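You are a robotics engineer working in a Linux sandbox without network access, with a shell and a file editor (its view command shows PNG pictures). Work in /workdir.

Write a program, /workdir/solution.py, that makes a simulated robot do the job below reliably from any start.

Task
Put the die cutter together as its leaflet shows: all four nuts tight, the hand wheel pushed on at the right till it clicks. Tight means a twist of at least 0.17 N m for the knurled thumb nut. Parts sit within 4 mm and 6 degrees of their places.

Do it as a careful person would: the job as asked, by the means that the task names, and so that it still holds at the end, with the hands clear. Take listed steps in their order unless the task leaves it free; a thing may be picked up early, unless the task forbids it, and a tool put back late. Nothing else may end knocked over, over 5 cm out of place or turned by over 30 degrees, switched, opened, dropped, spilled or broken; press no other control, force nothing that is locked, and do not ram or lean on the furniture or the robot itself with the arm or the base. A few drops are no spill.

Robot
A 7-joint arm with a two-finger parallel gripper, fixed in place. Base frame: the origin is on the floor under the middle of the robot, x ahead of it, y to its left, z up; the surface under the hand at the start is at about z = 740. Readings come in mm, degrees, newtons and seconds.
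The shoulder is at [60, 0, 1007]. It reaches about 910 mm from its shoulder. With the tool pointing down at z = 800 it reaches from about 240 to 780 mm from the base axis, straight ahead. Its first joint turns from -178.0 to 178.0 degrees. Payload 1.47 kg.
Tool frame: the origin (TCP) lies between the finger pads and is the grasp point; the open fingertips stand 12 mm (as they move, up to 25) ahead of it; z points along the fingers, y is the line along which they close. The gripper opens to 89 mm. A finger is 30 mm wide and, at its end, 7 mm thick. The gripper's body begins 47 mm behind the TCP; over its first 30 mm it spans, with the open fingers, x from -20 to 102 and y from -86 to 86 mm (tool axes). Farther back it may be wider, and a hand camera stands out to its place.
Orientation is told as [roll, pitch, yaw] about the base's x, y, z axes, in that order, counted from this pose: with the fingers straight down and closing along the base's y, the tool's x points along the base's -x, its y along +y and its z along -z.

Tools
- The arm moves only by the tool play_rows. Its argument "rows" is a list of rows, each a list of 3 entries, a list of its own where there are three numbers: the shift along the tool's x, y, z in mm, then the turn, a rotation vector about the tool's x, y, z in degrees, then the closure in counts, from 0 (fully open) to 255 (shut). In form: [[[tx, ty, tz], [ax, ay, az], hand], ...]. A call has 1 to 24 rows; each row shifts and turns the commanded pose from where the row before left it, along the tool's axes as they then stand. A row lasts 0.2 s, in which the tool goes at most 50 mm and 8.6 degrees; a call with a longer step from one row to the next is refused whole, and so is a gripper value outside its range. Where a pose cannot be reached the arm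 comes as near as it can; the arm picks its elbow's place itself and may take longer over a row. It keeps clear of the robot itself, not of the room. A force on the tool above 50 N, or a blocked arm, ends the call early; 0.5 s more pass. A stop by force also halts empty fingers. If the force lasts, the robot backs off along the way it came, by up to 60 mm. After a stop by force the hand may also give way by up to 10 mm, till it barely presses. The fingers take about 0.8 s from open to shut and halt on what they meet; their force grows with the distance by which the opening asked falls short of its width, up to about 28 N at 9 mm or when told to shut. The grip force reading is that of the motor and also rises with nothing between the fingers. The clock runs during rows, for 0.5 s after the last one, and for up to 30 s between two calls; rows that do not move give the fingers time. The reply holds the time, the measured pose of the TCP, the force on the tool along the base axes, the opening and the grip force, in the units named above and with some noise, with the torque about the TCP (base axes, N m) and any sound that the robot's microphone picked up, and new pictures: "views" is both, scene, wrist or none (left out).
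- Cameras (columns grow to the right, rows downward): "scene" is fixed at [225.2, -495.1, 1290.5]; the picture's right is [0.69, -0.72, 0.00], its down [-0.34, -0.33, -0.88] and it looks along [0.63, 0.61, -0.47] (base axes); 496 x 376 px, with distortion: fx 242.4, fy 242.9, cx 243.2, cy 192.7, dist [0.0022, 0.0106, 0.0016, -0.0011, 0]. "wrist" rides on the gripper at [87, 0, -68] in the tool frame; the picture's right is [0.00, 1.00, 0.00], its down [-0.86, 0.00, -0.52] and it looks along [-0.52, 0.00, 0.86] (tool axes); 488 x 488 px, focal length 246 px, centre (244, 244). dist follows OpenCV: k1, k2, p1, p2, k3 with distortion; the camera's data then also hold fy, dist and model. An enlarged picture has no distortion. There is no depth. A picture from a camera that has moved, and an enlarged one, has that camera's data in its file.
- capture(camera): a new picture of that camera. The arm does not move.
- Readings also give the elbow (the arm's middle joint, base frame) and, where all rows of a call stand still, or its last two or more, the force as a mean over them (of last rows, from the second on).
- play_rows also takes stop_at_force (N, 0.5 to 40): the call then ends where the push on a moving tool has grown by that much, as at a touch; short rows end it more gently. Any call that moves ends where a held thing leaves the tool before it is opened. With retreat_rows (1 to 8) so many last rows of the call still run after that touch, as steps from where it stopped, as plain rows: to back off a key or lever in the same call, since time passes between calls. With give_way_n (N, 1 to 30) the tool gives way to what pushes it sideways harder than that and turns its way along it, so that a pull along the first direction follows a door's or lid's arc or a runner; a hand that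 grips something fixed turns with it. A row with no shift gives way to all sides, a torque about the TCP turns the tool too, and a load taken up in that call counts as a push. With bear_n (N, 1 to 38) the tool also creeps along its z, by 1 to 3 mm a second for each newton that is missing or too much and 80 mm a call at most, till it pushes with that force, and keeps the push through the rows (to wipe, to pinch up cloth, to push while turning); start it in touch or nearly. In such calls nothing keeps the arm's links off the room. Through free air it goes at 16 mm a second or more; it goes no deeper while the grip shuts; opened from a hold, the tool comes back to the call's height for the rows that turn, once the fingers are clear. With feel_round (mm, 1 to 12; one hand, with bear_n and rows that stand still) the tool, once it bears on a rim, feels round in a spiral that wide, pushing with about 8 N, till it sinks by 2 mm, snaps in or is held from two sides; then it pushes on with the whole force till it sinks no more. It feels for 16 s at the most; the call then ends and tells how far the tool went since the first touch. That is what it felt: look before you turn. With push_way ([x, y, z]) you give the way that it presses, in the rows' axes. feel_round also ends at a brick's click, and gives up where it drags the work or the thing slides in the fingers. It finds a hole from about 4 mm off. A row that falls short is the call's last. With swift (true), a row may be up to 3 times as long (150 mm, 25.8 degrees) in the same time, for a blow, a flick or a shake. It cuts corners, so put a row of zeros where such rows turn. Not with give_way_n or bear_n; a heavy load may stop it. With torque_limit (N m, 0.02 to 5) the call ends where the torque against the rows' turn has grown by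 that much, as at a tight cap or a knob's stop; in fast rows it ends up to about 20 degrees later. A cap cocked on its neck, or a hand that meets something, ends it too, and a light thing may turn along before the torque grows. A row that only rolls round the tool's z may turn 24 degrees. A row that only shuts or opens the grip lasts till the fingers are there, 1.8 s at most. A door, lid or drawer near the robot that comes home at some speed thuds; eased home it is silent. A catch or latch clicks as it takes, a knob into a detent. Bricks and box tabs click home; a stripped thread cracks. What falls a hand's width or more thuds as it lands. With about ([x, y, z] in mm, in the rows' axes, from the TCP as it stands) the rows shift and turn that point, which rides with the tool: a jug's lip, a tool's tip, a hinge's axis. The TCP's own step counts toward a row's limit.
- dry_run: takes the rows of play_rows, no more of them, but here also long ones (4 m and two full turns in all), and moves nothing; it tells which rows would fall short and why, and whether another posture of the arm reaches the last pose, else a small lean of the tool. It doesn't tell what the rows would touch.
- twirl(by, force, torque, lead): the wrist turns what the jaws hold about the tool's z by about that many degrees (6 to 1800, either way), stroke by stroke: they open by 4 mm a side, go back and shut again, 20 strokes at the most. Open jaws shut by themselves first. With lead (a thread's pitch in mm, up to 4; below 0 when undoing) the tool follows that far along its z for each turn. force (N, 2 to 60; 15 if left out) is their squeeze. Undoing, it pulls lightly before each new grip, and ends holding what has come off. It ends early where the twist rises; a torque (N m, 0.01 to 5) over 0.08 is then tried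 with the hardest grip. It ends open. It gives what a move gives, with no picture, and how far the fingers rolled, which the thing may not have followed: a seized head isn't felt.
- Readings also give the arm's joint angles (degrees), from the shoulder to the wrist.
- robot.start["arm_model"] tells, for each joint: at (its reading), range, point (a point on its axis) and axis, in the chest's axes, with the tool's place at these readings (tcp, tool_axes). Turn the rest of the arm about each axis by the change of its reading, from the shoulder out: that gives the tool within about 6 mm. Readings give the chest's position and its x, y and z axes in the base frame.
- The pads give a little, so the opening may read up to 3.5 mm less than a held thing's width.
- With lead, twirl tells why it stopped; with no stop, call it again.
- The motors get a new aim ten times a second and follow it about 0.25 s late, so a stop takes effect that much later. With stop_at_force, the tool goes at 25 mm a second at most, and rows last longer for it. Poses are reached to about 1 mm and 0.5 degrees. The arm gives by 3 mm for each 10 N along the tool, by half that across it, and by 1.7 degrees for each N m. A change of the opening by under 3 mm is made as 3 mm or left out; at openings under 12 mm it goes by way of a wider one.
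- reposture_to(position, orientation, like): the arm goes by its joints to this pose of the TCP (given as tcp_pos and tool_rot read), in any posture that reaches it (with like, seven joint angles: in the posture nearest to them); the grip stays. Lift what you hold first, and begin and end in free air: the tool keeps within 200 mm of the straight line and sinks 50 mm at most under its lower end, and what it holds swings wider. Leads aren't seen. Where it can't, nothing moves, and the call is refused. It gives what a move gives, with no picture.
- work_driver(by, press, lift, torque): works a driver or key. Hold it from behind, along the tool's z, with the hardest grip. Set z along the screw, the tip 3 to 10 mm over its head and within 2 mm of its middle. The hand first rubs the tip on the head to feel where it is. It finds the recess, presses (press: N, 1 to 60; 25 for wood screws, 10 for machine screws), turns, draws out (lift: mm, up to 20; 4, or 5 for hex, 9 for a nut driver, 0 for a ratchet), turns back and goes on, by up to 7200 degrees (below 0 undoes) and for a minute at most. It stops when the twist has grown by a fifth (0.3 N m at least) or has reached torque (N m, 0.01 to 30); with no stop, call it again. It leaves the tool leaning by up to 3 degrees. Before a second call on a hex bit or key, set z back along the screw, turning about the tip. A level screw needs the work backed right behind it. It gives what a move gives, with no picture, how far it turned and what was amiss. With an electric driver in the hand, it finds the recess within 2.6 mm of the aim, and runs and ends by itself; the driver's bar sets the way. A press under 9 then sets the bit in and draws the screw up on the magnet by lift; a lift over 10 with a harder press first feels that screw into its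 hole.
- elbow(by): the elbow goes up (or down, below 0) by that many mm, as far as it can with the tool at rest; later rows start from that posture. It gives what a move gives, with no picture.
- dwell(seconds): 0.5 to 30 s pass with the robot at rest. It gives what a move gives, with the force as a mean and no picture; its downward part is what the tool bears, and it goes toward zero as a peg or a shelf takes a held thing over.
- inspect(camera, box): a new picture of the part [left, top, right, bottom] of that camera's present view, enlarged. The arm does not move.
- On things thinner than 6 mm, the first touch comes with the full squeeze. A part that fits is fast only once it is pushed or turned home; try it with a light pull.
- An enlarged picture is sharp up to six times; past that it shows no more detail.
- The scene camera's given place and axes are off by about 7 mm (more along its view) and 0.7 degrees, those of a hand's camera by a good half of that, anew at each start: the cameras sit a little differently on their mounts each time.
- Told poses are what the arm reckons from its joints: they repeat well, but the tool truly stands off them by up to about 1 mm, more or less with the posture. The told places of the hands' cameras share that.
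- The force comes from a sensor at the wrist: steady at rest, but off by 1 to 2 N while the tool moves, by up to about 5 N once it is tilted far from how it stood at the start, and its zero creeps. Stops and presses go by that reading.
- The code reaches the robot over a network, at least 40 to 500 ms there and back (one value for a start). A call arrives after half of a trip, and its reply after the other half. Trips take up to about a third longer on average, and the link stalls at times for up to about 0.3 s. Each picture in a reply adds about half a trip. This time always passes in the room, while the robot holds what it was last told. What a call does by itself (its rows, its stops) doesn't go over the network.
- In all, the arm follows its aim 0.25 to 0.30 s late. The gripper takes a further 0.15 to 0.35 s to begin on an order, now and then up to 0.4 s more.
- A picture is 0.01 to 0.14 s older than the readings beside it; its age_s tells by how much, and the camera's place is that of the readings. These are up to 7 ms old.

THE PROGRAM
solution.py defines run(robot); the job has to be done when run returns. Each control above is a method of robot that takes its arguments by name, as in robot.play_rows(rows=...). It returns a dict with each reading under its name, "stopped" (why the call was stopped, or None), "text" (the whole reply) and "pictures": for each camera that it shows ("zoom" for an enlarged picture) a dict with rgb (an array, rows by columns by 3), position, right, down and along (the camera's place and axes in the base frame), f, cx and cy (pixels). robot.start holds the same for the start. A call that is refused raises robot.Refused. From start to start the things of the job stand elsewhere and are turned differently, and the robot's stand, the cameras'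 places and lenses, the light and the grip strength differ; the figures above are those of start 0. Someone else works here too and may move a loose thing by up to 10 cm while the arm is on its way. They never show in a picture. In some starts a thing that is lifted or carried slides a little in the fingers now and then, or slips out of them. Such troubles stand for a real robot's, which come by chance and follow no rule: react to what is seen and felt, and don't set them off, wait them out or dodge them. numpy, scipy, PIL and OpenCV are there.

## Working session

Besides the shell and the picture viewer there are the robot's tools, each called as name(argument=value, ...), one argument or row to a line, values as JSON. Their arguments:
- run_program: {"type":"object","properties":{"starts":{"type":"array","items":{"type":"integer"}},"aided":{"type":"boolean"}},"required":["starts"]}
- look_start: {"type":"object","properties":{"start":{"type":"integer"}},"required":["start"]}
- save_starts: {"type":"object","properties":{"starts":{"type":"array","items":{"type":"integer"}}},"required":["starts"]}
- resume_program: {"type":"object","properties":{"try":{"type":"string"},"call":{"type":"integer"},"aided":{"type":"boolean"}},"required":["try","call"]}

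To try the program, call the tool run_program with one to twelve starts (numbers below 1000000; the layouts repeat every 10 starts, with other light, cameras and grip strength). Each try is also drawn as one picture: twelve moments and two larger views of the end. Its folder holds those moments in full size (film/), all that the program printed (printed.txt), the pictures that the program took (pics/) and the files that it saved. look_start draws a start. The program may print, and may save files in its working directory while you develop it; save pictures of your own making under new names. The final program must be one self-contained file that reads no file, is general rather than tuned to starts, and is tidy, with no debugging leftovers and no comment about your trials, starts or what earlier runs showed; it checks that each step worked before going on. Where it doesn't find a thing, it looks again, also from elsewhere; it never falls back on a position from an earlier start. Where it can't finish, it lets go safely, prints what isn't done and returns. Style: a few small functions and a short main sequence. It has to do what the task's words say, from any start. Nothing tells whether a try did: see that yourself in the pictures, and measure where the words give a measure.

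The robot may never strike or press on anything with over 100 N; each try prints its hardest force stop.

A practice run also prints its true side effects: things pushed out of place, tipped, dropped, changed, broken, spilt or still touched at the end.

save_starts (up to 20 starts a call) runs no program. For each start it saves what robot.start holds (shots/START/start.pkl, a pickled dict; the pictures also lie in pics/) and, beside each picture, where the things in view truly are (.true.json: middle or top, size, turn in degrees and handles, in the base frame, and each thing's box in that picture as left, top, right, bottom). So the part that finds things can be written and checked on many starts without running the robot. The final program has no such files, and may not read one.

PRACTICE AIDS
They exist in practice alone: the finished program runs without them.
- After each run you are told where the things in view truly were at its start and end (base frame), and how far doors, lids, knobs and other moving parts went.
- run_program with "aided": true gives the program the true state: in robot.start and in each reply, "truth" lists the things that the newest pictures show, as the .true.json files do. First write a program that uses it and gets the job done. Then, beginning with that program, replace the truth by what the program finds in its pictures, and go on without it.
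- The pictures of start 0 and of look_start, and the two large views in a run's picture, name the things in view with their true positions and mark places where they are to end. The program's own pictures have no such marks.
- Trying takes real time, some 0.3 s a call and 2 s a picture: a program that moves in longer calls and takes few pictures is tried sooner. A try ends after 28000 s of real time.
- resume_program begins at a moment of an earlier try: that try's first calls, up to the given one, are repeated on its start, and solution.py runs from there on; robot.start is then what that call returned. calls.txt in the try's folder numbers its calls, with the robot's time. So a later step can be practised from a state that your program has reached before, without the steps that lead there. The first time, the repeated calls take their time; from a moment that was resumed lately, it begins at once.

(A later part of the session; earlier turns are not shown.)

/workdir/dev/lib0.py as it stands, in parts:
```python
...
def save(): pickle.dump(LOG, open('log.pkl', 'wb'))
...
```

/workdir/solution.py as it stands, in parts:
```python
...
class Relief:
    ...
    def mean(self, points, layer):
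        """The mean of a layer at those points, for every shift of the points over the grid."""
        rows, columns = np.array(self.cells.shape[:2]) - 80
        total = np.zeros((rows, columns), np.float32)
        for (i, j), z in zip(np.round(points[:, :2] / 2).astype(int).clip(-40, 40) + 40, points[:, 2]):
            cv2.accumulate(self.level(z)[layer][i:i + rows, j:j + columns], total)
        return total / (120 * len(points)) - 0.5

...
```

View /workdir/tmp/m.png

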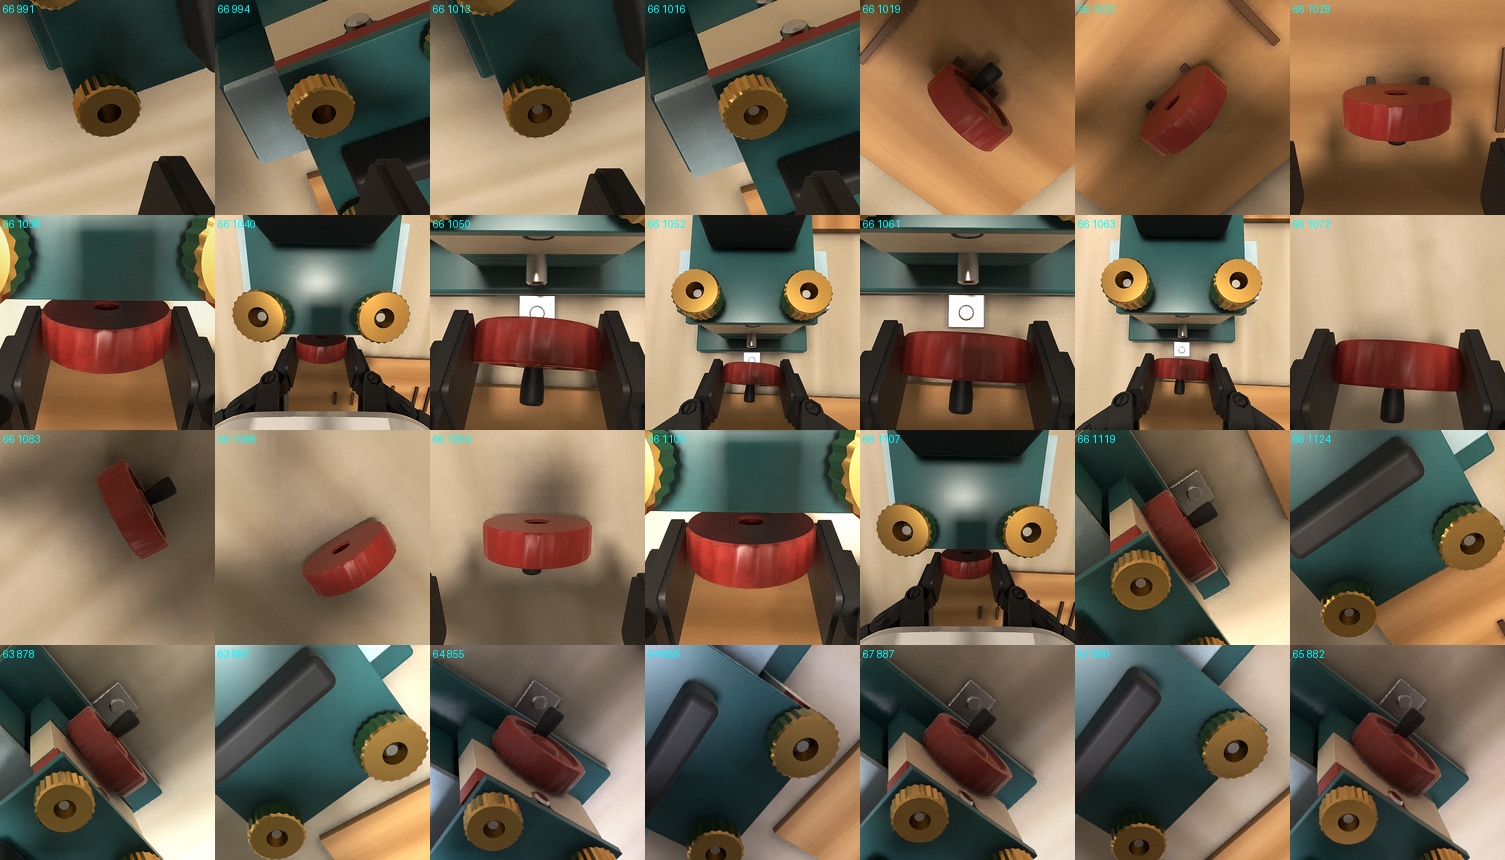

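run_program(
  starts=[70,71,72,73,74,75,76,77,78,79],
  aided=false,
)

```text
start 70: the program ran to its end; ended at 2146 s after 846 calls; force stops 0; side effects: none; picture: runs/038_start70/film.png
truly, at the start (base frame, mm): tall bearing block middle [717.0, 44.0, 763.0], turned 137.0 degrees; tall bearing block middle [707.0, -41.0, 763.0], turned -48.0 degrees; short bearing block middle [582.0, 503.0, 758.0], turned 83.0 degrees; short bearing block middle [391.0, 95.0, 758.0], turned -34.0 degrees; bearing cap middle [641.0, 382.0, 754.0], turned 143.0 degrees; bearing cap middle [342.0, 358.0, 746.0], turned -148.0 degrees; cutting plate middle [701.0, 204.0, 759.0], turned -89.0 degrees; top bridge middle [748.0, 298.0, 761.0], turned -175.0 degrees; black drive roller middle [667.0, -180.0, 762.0], turned -1.0 degrees; steel top roller middle [732.0, -174.0, 762.0], turned -1.0 degrees; hand wheel middle [595.0, -182.0, 775.0], turned -73.0 degrees; knurled thumb nut middle [398.0, 3.0, 747.0], turned -134.0 degrees; knurled thumb nut middle [421.0, -127.0, 747.0], turned -94.0 degrees; knurled thumb nut middle [525.0, -202.0, 755.0], turned 89.0 degrees; knurled thumb nut middle [462.0, -156.0, 747.0], turned -12.0 degrees
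truly, at the end (base frame, mm): tall bearing block middle [565.0, -11.0, 775.0], turned 90.0 degrees; tall bearing block middle [565.0, 72.0, 775.0], turned -90.0 degrees; short bearing block middle [565.0, 71.0, 816.0], turned 90.0 degrees; short bearing block middle [565.0, -11.0, 816.0], turned -90.0 degrees; bearing cap middle [564.0, 71.0, 841.0], turned 90.0 degrees; bearing cap middle [564.0, -11.0, 841.0], turned 90.0 degrees; cutting plate middle [566.0, 30.0, 809.0], turned -90.0 degrees; top bridge middle [565.0, 30.0, 860.0], turned -90.0 degrees; black drive roller middle [565.0, 25.0, 792.0], turned 0.0 degrees; steel top roller middle [566.0, 30.0, 829.0], turned -180.0 degrees; hand wheel middle [566.0, -36.0, 792.0], turned 0.0 degrees; knurled thumb nut middle [538.0, -11.0, 859.0], turned 142.0 degrees; knurled thumb nut middle [592.0, -11.0, 859.0], turned -105.0 degrees; knurled thumb nut middle [538.0, 71.0, 859.0], turned 126.0 degrees; knurled thumb nut middle [592.0, 71.0, 859.0], turned -49.0 degrees; narrow parts board middle [632.0, -182.0, 745.0], turned -91.0 degrees

start 71: the program ran to its end; ended at 2608 s after 1103 calls; force stops 0; side effects: none; picture: runs/038_start71/film.png
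truly, at the start (base frame, mm): tall bearing block middle [405.0, -161.0, 763.0], turned -78.0 degrees; tall bearing block middle [371.0, 166.0, 763.0], turned 120.0 degrees; short bearing block middle [775.0, -53.0, 758.0], turned -158.0 degrees; short bearing block middle [571.0, 298.0, 766.0], turned 37.0 degrees; bearing cap middle [766.0, 39.0, 746.0], turned 144.0 degrees; bearing cap middle [669.0, 397.0, 752.0], turned 30.0 degrees; cutting plate middle [735.0, 170.0, 759.0], turned -90.0 degrees; top bridge middle [828.0, 307.0, 760.0], turned -21.0 degrees; black drive roller middle [720.0, -219.0, 762.0], turned -6.0 degrees; steel top roller middle [785.0, -219.0, 762.0], turned -6.0 degrees; hand wheel middle [648.0, -214.0, 775.0], turned -79.0 degrees; knurled thumb nut middle [492.0, -33.0, 747.0], turned 43.0 degrees; knurled thumb nut middle [442.0, -232.0, 747.0], turned 128.0 degrees; knurled thumb nut middle [454.0, -310.0, 747.0], turned -55.0 degrees; knurled thumb nut middle [552.0, -286.0, 755.0], turned 152.0 degrees
truly, at the end (base frame, mm): tall bearing block middle [616.0, 21.0, 775.0], turned 90.0 degrees; short bearing block middle [615.0, 21.0, 816.0], turned -90.0 degrees; short bearing block middle [615.0, -61.0, 816.0], turned 90.0 degrees; bearing cap middle [615.0, 21.0, 841.0], turned -90.0 degrees; cutting plate middle [616.0, -20.0, 809.0], turned -90.0 degrees; top bridge middle [615.0, -20.0, 860.0], turned 90.0 degrees; black drive roller middle [615.0, -26.0, 792.0], turned 0.0 degrees; steel top roller middle [615.0, -21.0, 829.0], turned 180.0 degrees; knurled thumb nut middle [588.0, -61.0, 859.0], turned 76.0 degrees; knurled thumb nut middle [588.0, 21.0, 859.0], turned 89.0 degrees; knurled thumb nut middle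 [642.0, 21.0, 859.0], turned -106.0 degrees; knurled thumb nut middle [642.0, -61.0, 859.0], turned 166.0 degrees; narrow parts board middle [685.0, -218.0, 745.0], turned -96.0 degrees; wide parts board middle [675.0, 245.0, 748.0], turned -90.0 degrees
Trying again: the tall block slipped out of the fingers.
Trying again: the bridge slipped out of the fingers.
Trying again: the nut slipped out of the fingers.
Trying again: the nut slipped out of the fingers.

start 72: the program ran to its end; ended at 2431 s after 1034 calls; force stops 0; side effects: none; picture: runs/038_start72/film.png
truly, at the start (base frame, mm): tall bearing block middle [487.0, -1.0, 763.0], turned 15.0 degrees; tall bearing block middle [650.0, -8.0, 753.0], turned -84.0 degrees; short bearing block middle [613.0, 530.0, 758.0], turned -94.0 degrees; short bearing block middle [630.0, 185.0, 751.0], turned -90.0 degrees; bearing cap middle [739.0, 94.0, 746.0], turned -170.0 degrees; bearing cap middle [464.0, 119.0, 746.0], turned -48.0 degrees; cutting plate middle [729.0, 271.0, 759.0], turned -90.0 degrees; top bridge middle [780.0, 379.0, 761.0], turned -147.0 degrees; black drive roller middle [709.0, -122.0, 762.0], turned 0.0 degrees; steel top roller middle [774.0, -115.0, 762.0], turned 0.0 degrees; hand wheel middle [637.0, -125.0, 775.0], turned -72.0 degrees; knurled thumb nut middle [545.0, -21.0, 747.0], turned 147.0 degrees; knurled thumb nut middle [484.0, -136.0, 747.0], turned 165.0 degrees; knurled thumb nut middle [447.0, -200.0, 747.0], turned -172.0 degrees; knurled thumb nut middle [529.0, -249.0, 747.0], turned -1.0 degrees
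truly, at the end (base frame, mm): tall bearing block middle [615.0, 121.0, 775.0], turned 90.0 degrees; tall bearing block middle [615.0, 39.0, 775.0], turned 90.0 degrees; short bearing block middle [615.0, 121.0, 816.0], turned -90.0 degrees; short bearing block middle [615.0, 39.0, 816.0], turned 90.0 degrees; bearing cap middle [615.0, 121.0, 841.0], turned 90.0 degrees; bearing cap middle [615.0, 39.0, 841.0], turned -90.0 degrees; cutting plate middle [615.0, 80.0, 809.0], turned -90.0 degrees; top bridge middle [616.0, 80.0, 860.0], turned -90.0 degrees; black drive roller middle [615.0, 74.0, 792.0], turned 0.0 degrees; steel top roller middle [615.0, 81.0, 829.0], turned 1.0 degrees; knurled thumb nut middle [642.0, 39.0, 859.0], turned 47.0 degrees; knurled thumb nut middle [642.0, 121.0, 859.0], turned 174.0 degrees; knurled thumb nut middle [588.0, 121.0, 859.0], turned 167.0 degrees; knurled thumb nut middle [588.0, 39.0, 859.0], turned 85.0 degrees; narrow parts board middle [674.0, -125.0, 745.0], turned -90.0 degrees
Trying again: the short block slipped out of the fingers.

start 73: the program ran to its end; ended at 2186 s after 833 calls; force stops 0; side effects: none; picture: runs/038_start73/film.png
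truly, at the start (base frame, mm): tall bearing block middle [436.0, -32.0, 763.0], turned 100.0 degrees; tall bearing block middle [478.0, 161.0, 763.0], turned 103.0 degrees; short bearing block middle [547.0, 364.0, 766.0], turned 112.0 degrees; short bearing block middle [461.0, 481.0, 758.0], turned 3.0 degrees; bearing cap middle [661.0, 373.0, 754.0], turned 106.0 degrees; bearing cap middle [701.0, 187.0, 751.0], turned -159.0 degrees; cutting plate middle [735.0, 270.0, 759.0], turned -90.0 degrees; top bridge middle [815.0, 367.0, 761.0], turned -14.0 degrees; black drive roller middle [717.0, -168.0, 762.0], turned -8.0 degrees; steel top roller middle [782.0, -170.0, 762.0], turned -8.0 degrees; hand wheel middle [645.0, -160.0, 775.0], turned -81.0 degrees; knurled thumb nut middle [586.0, -87.0, 755.0], turned 82.0 degrees; knurled thumb nut middle [566.0, -131.0, 755.0], turned 137.0 degrees; knurled thumb nut middle [413.0, -101.0, 747.0], turned 106.0 degrees; knurled thumb nut middle [545.0, -240.0, 750.0], turned 4.0 degrees; snap button middle [568.0, -370.0, 752.0], turned 90.0 degrees
truly, at the end (base frame, mm): tall bearing block middle [615.0, 121.0, 775.0], turned 90.0 degrees; short bearing block middle [615.0, 120.0, 816.0], turned 90.0 degrees; short bearing block middle [615.0, 39.0, 816.0], turned -90.0 degrees; bearing cap middle [615.0, 121.0, 841.0], turned 90.0 degrees; bearing cap middle [615.0, 39.0, 841.0], turned -90.0 degrees; cutting plate middle [615.0, 80.0, 809.0], turned -90.0 degrees; top bridge middle [616.0, 81.0, 860.0], turned 90.0 degrees; black drive roller middle [615.0, 74.0, 792.0], turned 0.0 degrees; steel top roller middle [616.0, 80.0, 829.0], turned 0.0 degrees; knurled thumb nut middle [588.0, 39.0, 859.0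], turned 52.0 degrees; knurled thumb nut middle [642.0, 121.0, 859.0], turned 115.0 degrees; knurled thumb nut middle [588.0, 121.0, 859.0], turned 99.0 degrees; knurled thumb nut middle [642.0, 39.0, 859.0], turned 85.0 degrees; narrow parts board middle [682.0, -165.0, 745.0], turned -98.0 degrees

start 74: the program ran to its end; ended at 2252 s after 887 calls; force stops 0; side effects: none; picture: runs/038_start74/film.png
truly, at the start (base frame, mm): tall bearing block middle [652.0, -148.0, 763.0], turned -64.0 degrees; tall bearing block middle [664.0, 236.0, 771.0], turned 43.0 degrees; short bearing block middle [517.0, 403.0, 758.0], turned 32.0 degrees; short bearing block middle [746.0, -101.0, 758.0], turned 9.0 degrees; bearing cap middle [674.0, 329.0, 754.0], turned 9.0 degrees; bearing cap middle [524.0, 182.0, 754.0], turned 33.0 degrees; cutting plate middle [701.0, 119.0, 759.0], turned -89.0 degrees; top bridge middle [769.0, 294.0, 761.0], turned 58.0 degrees; black drive roller middle [674.0, -295.0, 762.0], turned -2.0 degrees; steel top roller middle [739.0, -290.0, 762.0], turned -2.0 degrees; hand wheel middle [602.0, -295.0, 775.0], turned -74.0 degrees; knurled thumb nut middle [503.0, -178.0, 747.0], turned 148.0 degrees; knurled thumb nut middle [404.0, -227.0, 747.0], turned -25.0 degrees; knurled thumb nut middle [460.0, -257.0, 747.0], turned -146.0 degrees; knurled thumb nut middle [506.0, -327.0, 755.0], turned 59.0 degrees; snap button middle [518.0, -520.0, 752.0], turned 90.0 degrees
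truly, at the end (base frame, mm): tall bearing block middle [564.0, -28.0, 775.0], turned -90.0 degrees; tall bearing block middle [565.0, -111.0, 775.0], turned 90.0 degrees; short bearing block middle [565.0, -110.0, 816.0], turned -90.0 degrees; short bearing block middle [564.0, -29.0, 816.0], turned 90.0 degrees; bearing cap middle [565.0, -29.0, 841.0], turned -90.0 degrees; bearing cap middle [565.0, -111.0, 841.0], turned 90.0 degrees; cutting plate middle [566.0, -70.0, 809.0], turned -90.0 degrees; top bridge middle [565.0, -69.0, 860.0], turned 91.0 degrees; black drive roller middle [564.0, -76.0, 792.0], turned 0.0 degrees; steel top roller middle [565.0, -70.0, 829.0], turned -180.0 degrees; knurled thumb nut middle [538.0, -29.0, 859.0], turned -162.0 degrees; knurled thumb nut middle [538.0, -111.0, 859.0], turned -2.0 degrees; knurled thumb nut middle [592.0, -111.0, 859.0], turned -129.0 degrees; knurled thumb nut middle [592.0, -29.0, 859.0], turned 83.0 degrees; wide parts board middle [640.0, 193.0, 748.0], turned -89.0 degrees
Trying again: the nut is no longer where it was.

start 75: the program ran to its end; ended at 1919 s after 834 calls; force stops 0; side effects: none; picture: runs/038_start75/film.png
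truly, at the start (base frame, mm): tall bearing block middle [560.0, 256.0, 771.0], turned -97.0 degrees; tall bearing block middle [663.0, 80.0, 747.0], turned -93.0 degrees; short bearing block middle [411.0, 58.0, 758.0], turned -71.0 degrees; short bearing block middle [344.0, 120.0, 758.0], turned 177.0 degrees; bearing cap middle [603.0, 328.0, 754.0], turned -167.0 degrees; bearing cap middle [501.0, 367.0, 754.0], turned 113.0 degrees; cutting plate middle [677.0, 168.0, 759.0], turned -93.0 degrees; top bridge middle [698.0, 280.0, 761.0], turned 28.0 degrees; black drive roller middle [674.0, -243.0, 762.0], turned 1.0 degrees; steel top roller middle [739.0, -234.0, 762.0], turned 1.0 degrees; hand wheel middle [602.0, -247.0, 775.0], turned -71.0 degrees; knurled thumb nut middle [516.0, -214.0, 755.0], turned 5.0 degrees; knurled thumb nut middle [383.0, -224.0, 747.0], turned 61.0 degrees; knurled thumb nut middle [544.0, -287.0, 755.0], turned 149.0 degrees; knurled thumb nut middle [314.0, -202.0, 747.0], turned -5.0 degrees
truly, at the end (base frame, mm): tall bearing block middle [566.0, -61.0, 775.0], turned -90.0 degrees; tall bearing block middle [566.0, 21.0, 775.0], turned 90.0 degrees; short bearing block middle [565.0, -61.0, 816.0], turned -90.0 degrees; short bearing block middle [565.0, 22.0, 816.0], turned 90.0 degrees; bearing cap middle [564.0, -61.0, 841.0], turned 90.0 degrees; bearing cap middle [565.0, 22.0, 841.0], turned 90.0 degrees; cutting plate middle [566.0, -20.0, 809.0], turned -90.0 degrees; top bridge middle [565.0, -20.0, 860.0], turned 90.0 degrees; black drive roller middle [565.0, -26.0, 792.0], turned 0.0 degrees; steel top roller middle [565.0, -19.0, 829.0], turned -180.0 degrees; hand wheel middle [565.0, -86.0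, 792.0], turned 0.0 degrees; knurled thumb nut middle [538.0, 21.0, 859.0], turned 13.0 degrees; knurled thumb nut middle [538.0, -61.0, 859.0], turned 24.0 degrees; knurled thumb nut middle [592.0, -61.0, 859.0], turned 165.0 degrees; knurled thumb nut middle [592.0, 21.0, 859.0], turned -27.0 degrees; wide parts board middle [622.0, 246.0, 748.0], turned -93.0 degrees

start 76: the program ran to its end; ended at 1877 s after 832 calls; force stops 0; side effects: none; picture: runs/038_start76/film.png
truly, at the start (base frame, mm): tall bearing block middle [683.0, 72.0, 763.0], turned 135.0 degrees; tall bearing block middle [693.0, 184.0, 763.0], turned 53.0 degrees; short bearing block middle [382.0, 283.0, 758.0], turned -93.0 degrees; short bearing block middle [369.0, 414.0, 758.0], turned 49.0 degrees; bearing cap middle [459.0, 381.0, 746.0], turned -107.0 degrees; bearing cap middle [464.0, 611.0, 746.0], turned 136.0 degrees; cutting plate middle [700.0, 321.0, 759.0], turned -89.0 degrees; top bridge middle [679.0, 513.0, 761.0], turned -77.0 degrees; black drive roller middle [677.0, -78.0, 762.0], turned -2.0 degrees; steel top roller middle [742.0, -73.0, 762.0], turned -2.0 degrees; hand wheel middle [605.0, -78.0, 775.0], turned -74.0 degrees; knurled thumb nut middle [399.0, 71.0, 747.0], turned -76.0 degrees; knurled thumb nut middle [563.0, -2.0, 755.0], turned 105.0 degrees; knurled thumb nut middle [407.0, -18.0, 747.0], turned 20.0 degrees; knurled thumb nut middle [450.0, -166.0, 747.0], turned -15.0 degrees; snap button middle [518.0, -320.0, 752.0], turned 90.0 degrees
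truly, at the end (base frame, mm): tall bearing block middle [565.0, 172.0, 775.0], turned 90.0 degrees; tall bearing block middle [565.0, 90.0, 775.0], turned 90.0 degrees; short bearing block middle [565.0, 90.0, 816.0], turned -90.0 degrees; short bearing block middle [565.0, 171.0, 816.0], turned -90.0 degrees; bearing cap middle [565.0, 171.0, 841.0], turned -90.0 degrees; bearing cap middle [564.0, 89.0, 841.0], turned 90.0 degrees; cutting plate middle [565.0, 130.0, 809.0], turned -90.0 degrees; top bridge middle [565.0, 131.0, 860.0], turned -90.0 degrees; black drive roller middle [565.0, 125.0, 792.0], turned 1.0 degrees; hand wheel middle [565.0, 65.0, 792.0], turned 1.0 degrees; knurled thumb nut middle [538.0, 89.0, 859.0], turned -22.0 degrees; knurled thumb nut middle [538.0, 171.0, 859.0], turned 78.0 degrees; knurled thumb nut middle [592.0, 171.0, 859.0], turned 7.0 degrees; knurled thumb nut middle [592.0, 89.0, 859.0], turned -88.0 degrees; narrow parts board middle [641.0, -79.0, 745.0], turned -92.0 degrees; title plaque middle [559.0, -285.0, 752.0], turned -90.0 degrees

start 77: the program ran to its end; ended at 2277 s after 837 calls; force stops 0; side effects: none; picture: runs/038_start77/film.png
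truly, at the start (base frame, mm): tall bearing block middle [409.0, 130.0, 763.0], turned -56.0 degrees; tall bearing block middle [493.0, -133.0, 763.0], turned 56.0 degrees; short bearing block middle [769.0, -11.0, 758.0], turned -80.0 degrees; short bearing block middle [384.0, 304.0, 758.0], turned -28.0 degrees; bearing cap middle [602.0, 362.0, 754.0], turned -71.0 degrees; bearing cap middle [490.0, 140.0, 746.0], turned 145.0 degrees; cutting plate middle [752.0, 178.0, 759.0], turned -87.0 degrees; top bridge middle [812.0, 325.0, 761.0], turned -144.0 degrees; black drive roller middle [705.0, -268.0, 762.0], turned 0.0 degrees; steel top roller middle [770.0, -261.0, 762.0], turned 0.0 degrees; hand wheel middle [633.0, -270.0, 775.0], turned -73.0 degrees; knurled thumb nut middle [495.0, -29.0, 747.0], turned 94.0 degrees; knurled thumb nut middle [363.0, -131.0, 747.0], turned 129.0 degrees; knurled thumb nut middle [424.0, -166.0, 747.0], turned 138.0 degrees; knurled thumb nut middle [508.0, -287.0, 747.0], turned -71.0 degrees
truly, at the end (base frame, mm): tall bearing block middle [615.0, 21.0, 775.0], turned -90.0 degrees; short bearing block middle [615.0, 20.0, 816.0], turned -90.0 degrees; short bearing block middle [615.0, -60.0, 816.0], turned -90.0 degrees; bearing cap middle [614.0, 21.0, 841.0], turned -90.0 degrees; cutting plate middle [616.0, -21.0, 809.0], turned -89.0 degrees; top bridge middle [615.0, -20.0, 860.0], turned -90.0 degrees; black drive roller middle [615.0, -26.0, 792.0], turned 0.0 degrees; steel top roller middle [615.0, -19.0, 829.0], turned -180.0 degrees; knurled thumb nut middle [642.0, 21.0, 859.0], turned -137.0 degrees; knurled thumb nut middle [588.0, -61.0, 859.0], turned 123.0 degrees; knurled thumb nut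 middle [642.0, -61.0, 859.0], turned 110.0 degrees; knurled thumb nut middle [588.0, 21.0, 859.0], turned 4.0 degrees

start 78: the program ran to its end; ended at 2287 s after 890 calls; force stops 0; side effects: none; picture: runs/038_start78/film.png
truly, at the start (base frame, mm): tall bearing block middle [445.0, 262.0, 763.0], turned -161.0 degrees; tall bearing block middle [745.0, 25.0, 763.0], turned -10.0 degrees; short bearing block middle [514.0, 353.0, 766.0], turned -164.0 degrees; short bearing block middle [666.0, 106.0, 758.0], turned 159.0 degrees; bearing cap middle [726.0, 449.0, 754.0], turned 143.0 degrees; bearing cap middle [604.0, 505.0, 746.0], turned 67.0 degrees; cutting plate middle [695.0, 244.0, 759.0], turned -88.0 degrees; top bridge middle [784.0, 347.0, 759.0], turned -87.0 degrees; black drive roller middle [659.0, -172.0, 762.0], turned 0.0 degrees; steel top roller middle [724.0, -165.0, 762.0], turned 0.0 degrees; hand wheel middle [587.0, -175.0, 775.0], turned -72.0 degrees; knurled thumb nut middle [463.0, 21.0, 747.0], turned 90.0 degrees; knurled thumb nut middle [502.0, -102.0, 755.0], turned -82.0 degrees; knurled thumb nut middle [376.0, -104.0, 747.0], turned -90.0 degrees; knurled thumb nut middle [441.0, -218.0, 747.0], turned -148.0 degrees; narrow parts board middle [625.0, -175.0, 745.0], turned -90.0 degrees
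truly, at the end (base frame, mm): tall bearing block middle [565.0, 70.0, 775.0], turned 90.0 degrees; tall bearing block middle [565.0, -11.0, 775.0], turned -90.0 degrees; short bearing block middle [565.0, 71.0, 816.0], turned 90.0 degrees; short bearing block middle [565.0, -10.0, 816.0], turned 90.0 degrees; bearing cap middle [565.0, 71.0, 841.0], turned 90.0 degrees; bearing cap middle [564.0, -11.0, 841.0], turned 90.0 degrees; cutting plate middle [566.0, 31.0, 809.0], turned -90.0 degrees; top bridge middle [565.0, 30.0, 860.0], turned -90.0 degrees; black drive roller middle [565.0, 24.0, 792.0], turned 0.0 degrees; steel top roller middle [566.0, 30.0, 829.0], turned -180.0 degrees; hand wheel middle [565.0, -36.0, 792.0], turned 0.0 degrees; knurled thumb nut middle [592.0, 71.0, 859.0], turned -165.0 degrees; knurled thumb nut middle [538.0, -11.0, 859.0], turned -60.0 degrees; knurled thumb nut middle [592.0, -11.0, 859.0], turned -120.0 degrees; knurled thumb nut middle [538.0, 71.0, 859.0], turned -69.0 degrees; narrow parts board middle [625.0, -175.0, 745.0], turned -90.0 degrees

start 79: the program ran to its end; ended at 2500 s after 1184 calls; force stops 0; side effects: none; picture: runs/038_start79/film.png
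truly, at the start (base frame, mm): tall bearing block middle [706.0, 149.0, 763.0], turned 83.0 degrees; tall bearing block middle [680.0, 23.0, 763.0], turned 175.0 degrees; short bearing block middle [619.0, 182.0, 764.0], turned -22.0 degrees; short bearing block middle [445.0, 179.0, 758.0], turned 11.0 degrees; bearing cap middle [651.0, 424.0, 754.0], turned -172.0 degrees; bearing cap middle [750.0, 372.0, 754.0], turned 138.0 degrees; cutting plate middle [684.0, 267.0, 759.0], turned -90.0 degrees; top bridge middle [605.0, 548.0, 753.0], turned -56.0 degrees; black drive roller middle [673.0, -124.0, 762.0], turned -1.0 degrees; steel top roller middle [738.0, -118.0, 762.0], turned -1.0 degrees; hand wheel middle [601.0, -126.0, 775.0], turned -73.0 degrees; knurled thumb nut middle [362.0, 4.0, 747.0], turned 79.0 degrees; knurled thumb nut middle [532.0, -104.0, 755.0], turned 89.0 degrees; knurled thumb nut middle [465.0, -83.0, 747.0], turned 120.0 degrees; knurled thumb nut middle [447.0, -129.0, 747.0], turned -24.0 degrees; narrow parts board middle [638.0, -126.0, 745.0], turned -91.0 degrees
truly, at the end (base frame, mm): tall bearing block middle [565.0, 122.0, 775.0], turned 90.0 degrees; tall bearing block middle [565.0, 39.0, 775.0], turned 90.0 degrees; short bearing block middle [564.0, 38.0, 816.0], turned -90.0 degrees; short bearing block middle [565.0, 122.0, 816.0], turned -90.0 degrees; bearing cap middle [564.0, 121.0, 841.0], turned -90.0 degrees; bearing cap middle [564.0, 39.0, 841.0], turned -90.0 degrees; cutting plate middle [566.0, 81.0, 809.0], turned -90.0 degrees; top bridge middle [565.0, 80.0, 860.0], turned -90.0 degrees; black drive roller middle [565.0, 75.0, 792.0], turned 0.0 degrees; steel top roller middle [565.0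, 81.0, 829.0], turned 179.0 degrees; hand wheel middle [565.0, 15.0, 792.0], turned 0.0 degrees; knurled thumb nut middle [592.0, 121.0, 859.0], turned 24.0 degrees; knurled thumb nut middle [538.0, 39.0, 859.0], turned 47.0 degrees; knurled thumb nut middle [538.0, 121.0, 859.0], turned 95.0 degrees; knurled thumb nut middle [592.0, 39.0, 859.0], turned -65.0 degrees; narrow parts board middle [638.0, -126.0, 745.0], turned -91.0 degrees
Trying again: the tall block slipped out of the fingers.
Trying again: the fingers missed the tall block.
Trying again: the short block slipped out of the fingers.
Trying again: the cap slipped out of the fingers.
Trying again: the cap slipped out of the fingers.
Trying again: the cap slipped out of the fingers.
```

```bash
cd /workdir && md5sum solution.py
```

```text
ea3d71d87e56f6231f94afb8928d8bf6  solution.py
```

```bash
cd /workdir && python - <<'EOF'
from PIL import Image, ImageDraw
import glob,re
def pics(s): return sorted(glob.glob(f'runs/03[78]_start{s}/pics/*_zoom.png'),key=lambda f:int(re.findall(r'(\d+)_zoom',f)[0]))
S=(71,72,73,74,77,76,61,65)
out=Image.new('RGB',(8*195,3*195))
for k,s in enumerate(S):
    for j,i in enumerate((-5,-3,-1)):
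        c=Image.open(pics(s)[i]).convert('RGB').resize((195,195),Image.LANCZOS);ImageDraw.Draw(c).text((3,3),str(s),fill=(0,255,255));out.paste(c,(195*k,195*j))
out.save('tmp/m.png')
EOF
```

```text
(no output)
```

View /workdir/tmp/m.png

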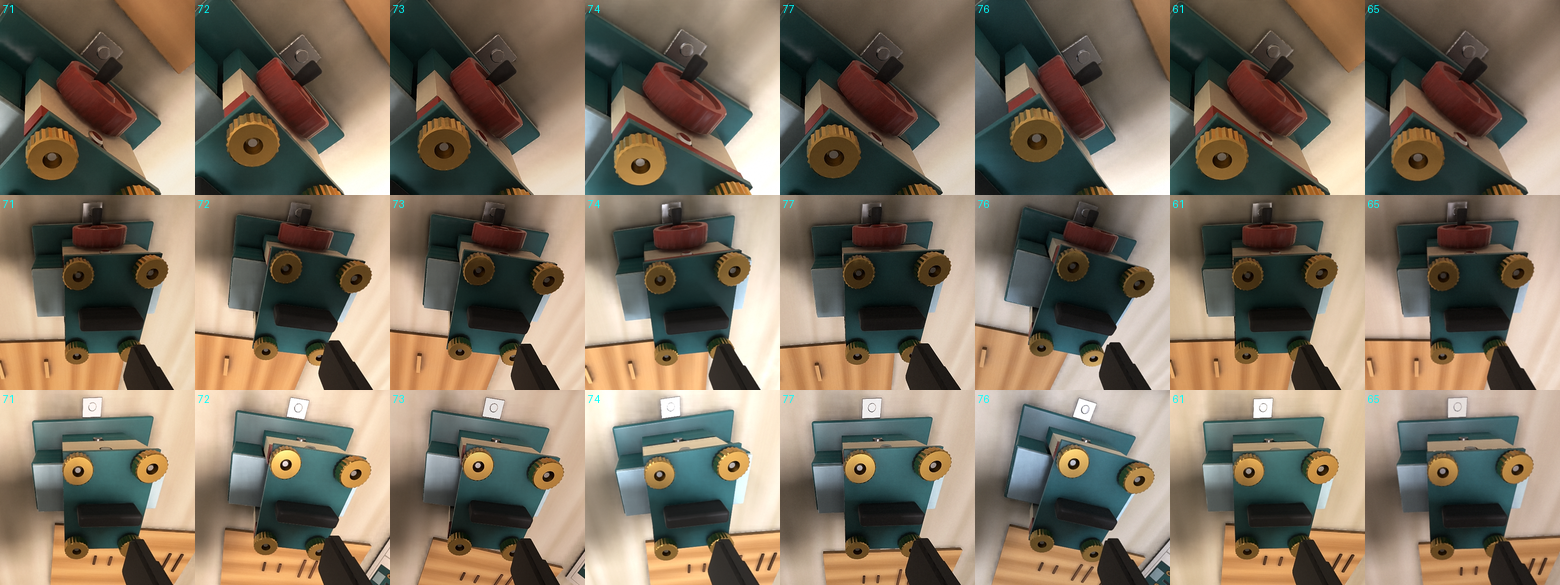

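```bash
cd /workdir && python - <<'EOF'
from PIL import Image, ImageDraw
import glob,re,json
import numpy as np
def pics(s): return sorted(glob.glob(f'runs/03[78]_start{s}/pics/*_zoom.png'),key=lambda f:int(re.findall(r'(\d+)_zoom',f)[0]))
out=Image.new('RGB',(4*300,300))
def red(f):
    a=np.asarray(Image.open(f).convert('RGB').resize((120,120)),float)+10
    r=(a[...,0]>1.7*a[...,1])&(a[...,0]>1.7*a[...,2])&(a[...,2]>0.7*a[...,1]);t=(a[...,1]>1.25*a[...,0])&(a[...,2]>1.25*a[...,0])
    return r.mean(),t.mean()
for k,s in enumerate((76,61,65)):
    P=pics(s)[:-45];c=[f for f in P if red(f)[0]>0.04 and red(f)[1]>0.08]
    im=Image.open(c[-1]).convert('RGB').resize((300,300),Image.LANCZOS);ImageDraw.Draw(im).text((3,3),f'{s} {c[-1][-13:-9]}',fill=(0,255,255));out.paste(im,(300*k,0))
im=Image.open(pics(76)[-2]).convert('RGB').resize((300,300),Image.LANCZOS);ImageDraw.Draw(im).text((3,3),'76 end',fill=(0,255,255));out.paste(im,(900,0))
out.save('tmp/m.png')
EOF
md5sum solution.py tmp/solution_037.py runs/038_start79/solution.py
```

```text
ea3d71d87e56f6231f94afb8928d8bf6  solution.py
ea3d71d87e56f6231f94afb8928d8bf6  tmp/solution_037.py
ea3d71d87e56f6231f94afb8928d8bf6  runs/038_start79/solution.py
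```

View /workdir/tmp/m.png

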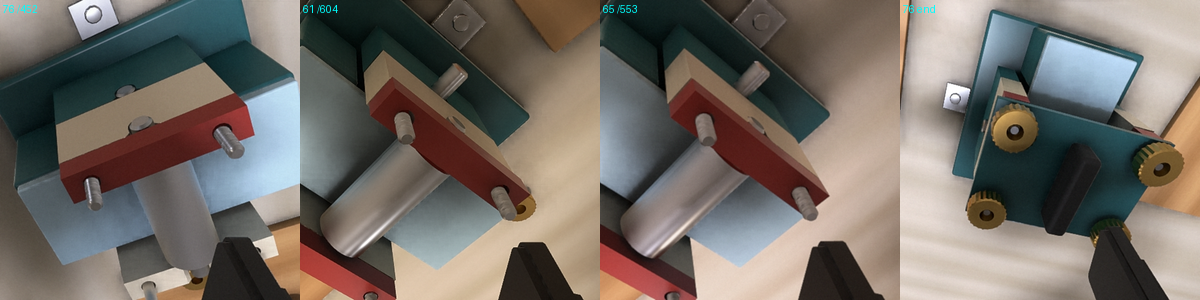

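```bash
cd /workdir && cat runs/03[78]_start*/printed.txt | sed -E 's/the (tall block|short block|cap|nut|bridge|cutting plate|hand wheel)/PART/' | sort | uniq -c; grep -l slipped runs/03[78]_start*/printed.txt | wc -l; ls -d runs/03[78]_start* | wc -l
```

```text
      1 Trying again: PART does not click on.
      6 Trying again: PART is no longer where it was.
     21 Trying again: PART slipped out of the fingers.
      2 Trying again: the fingers missed PART.
6
20
```

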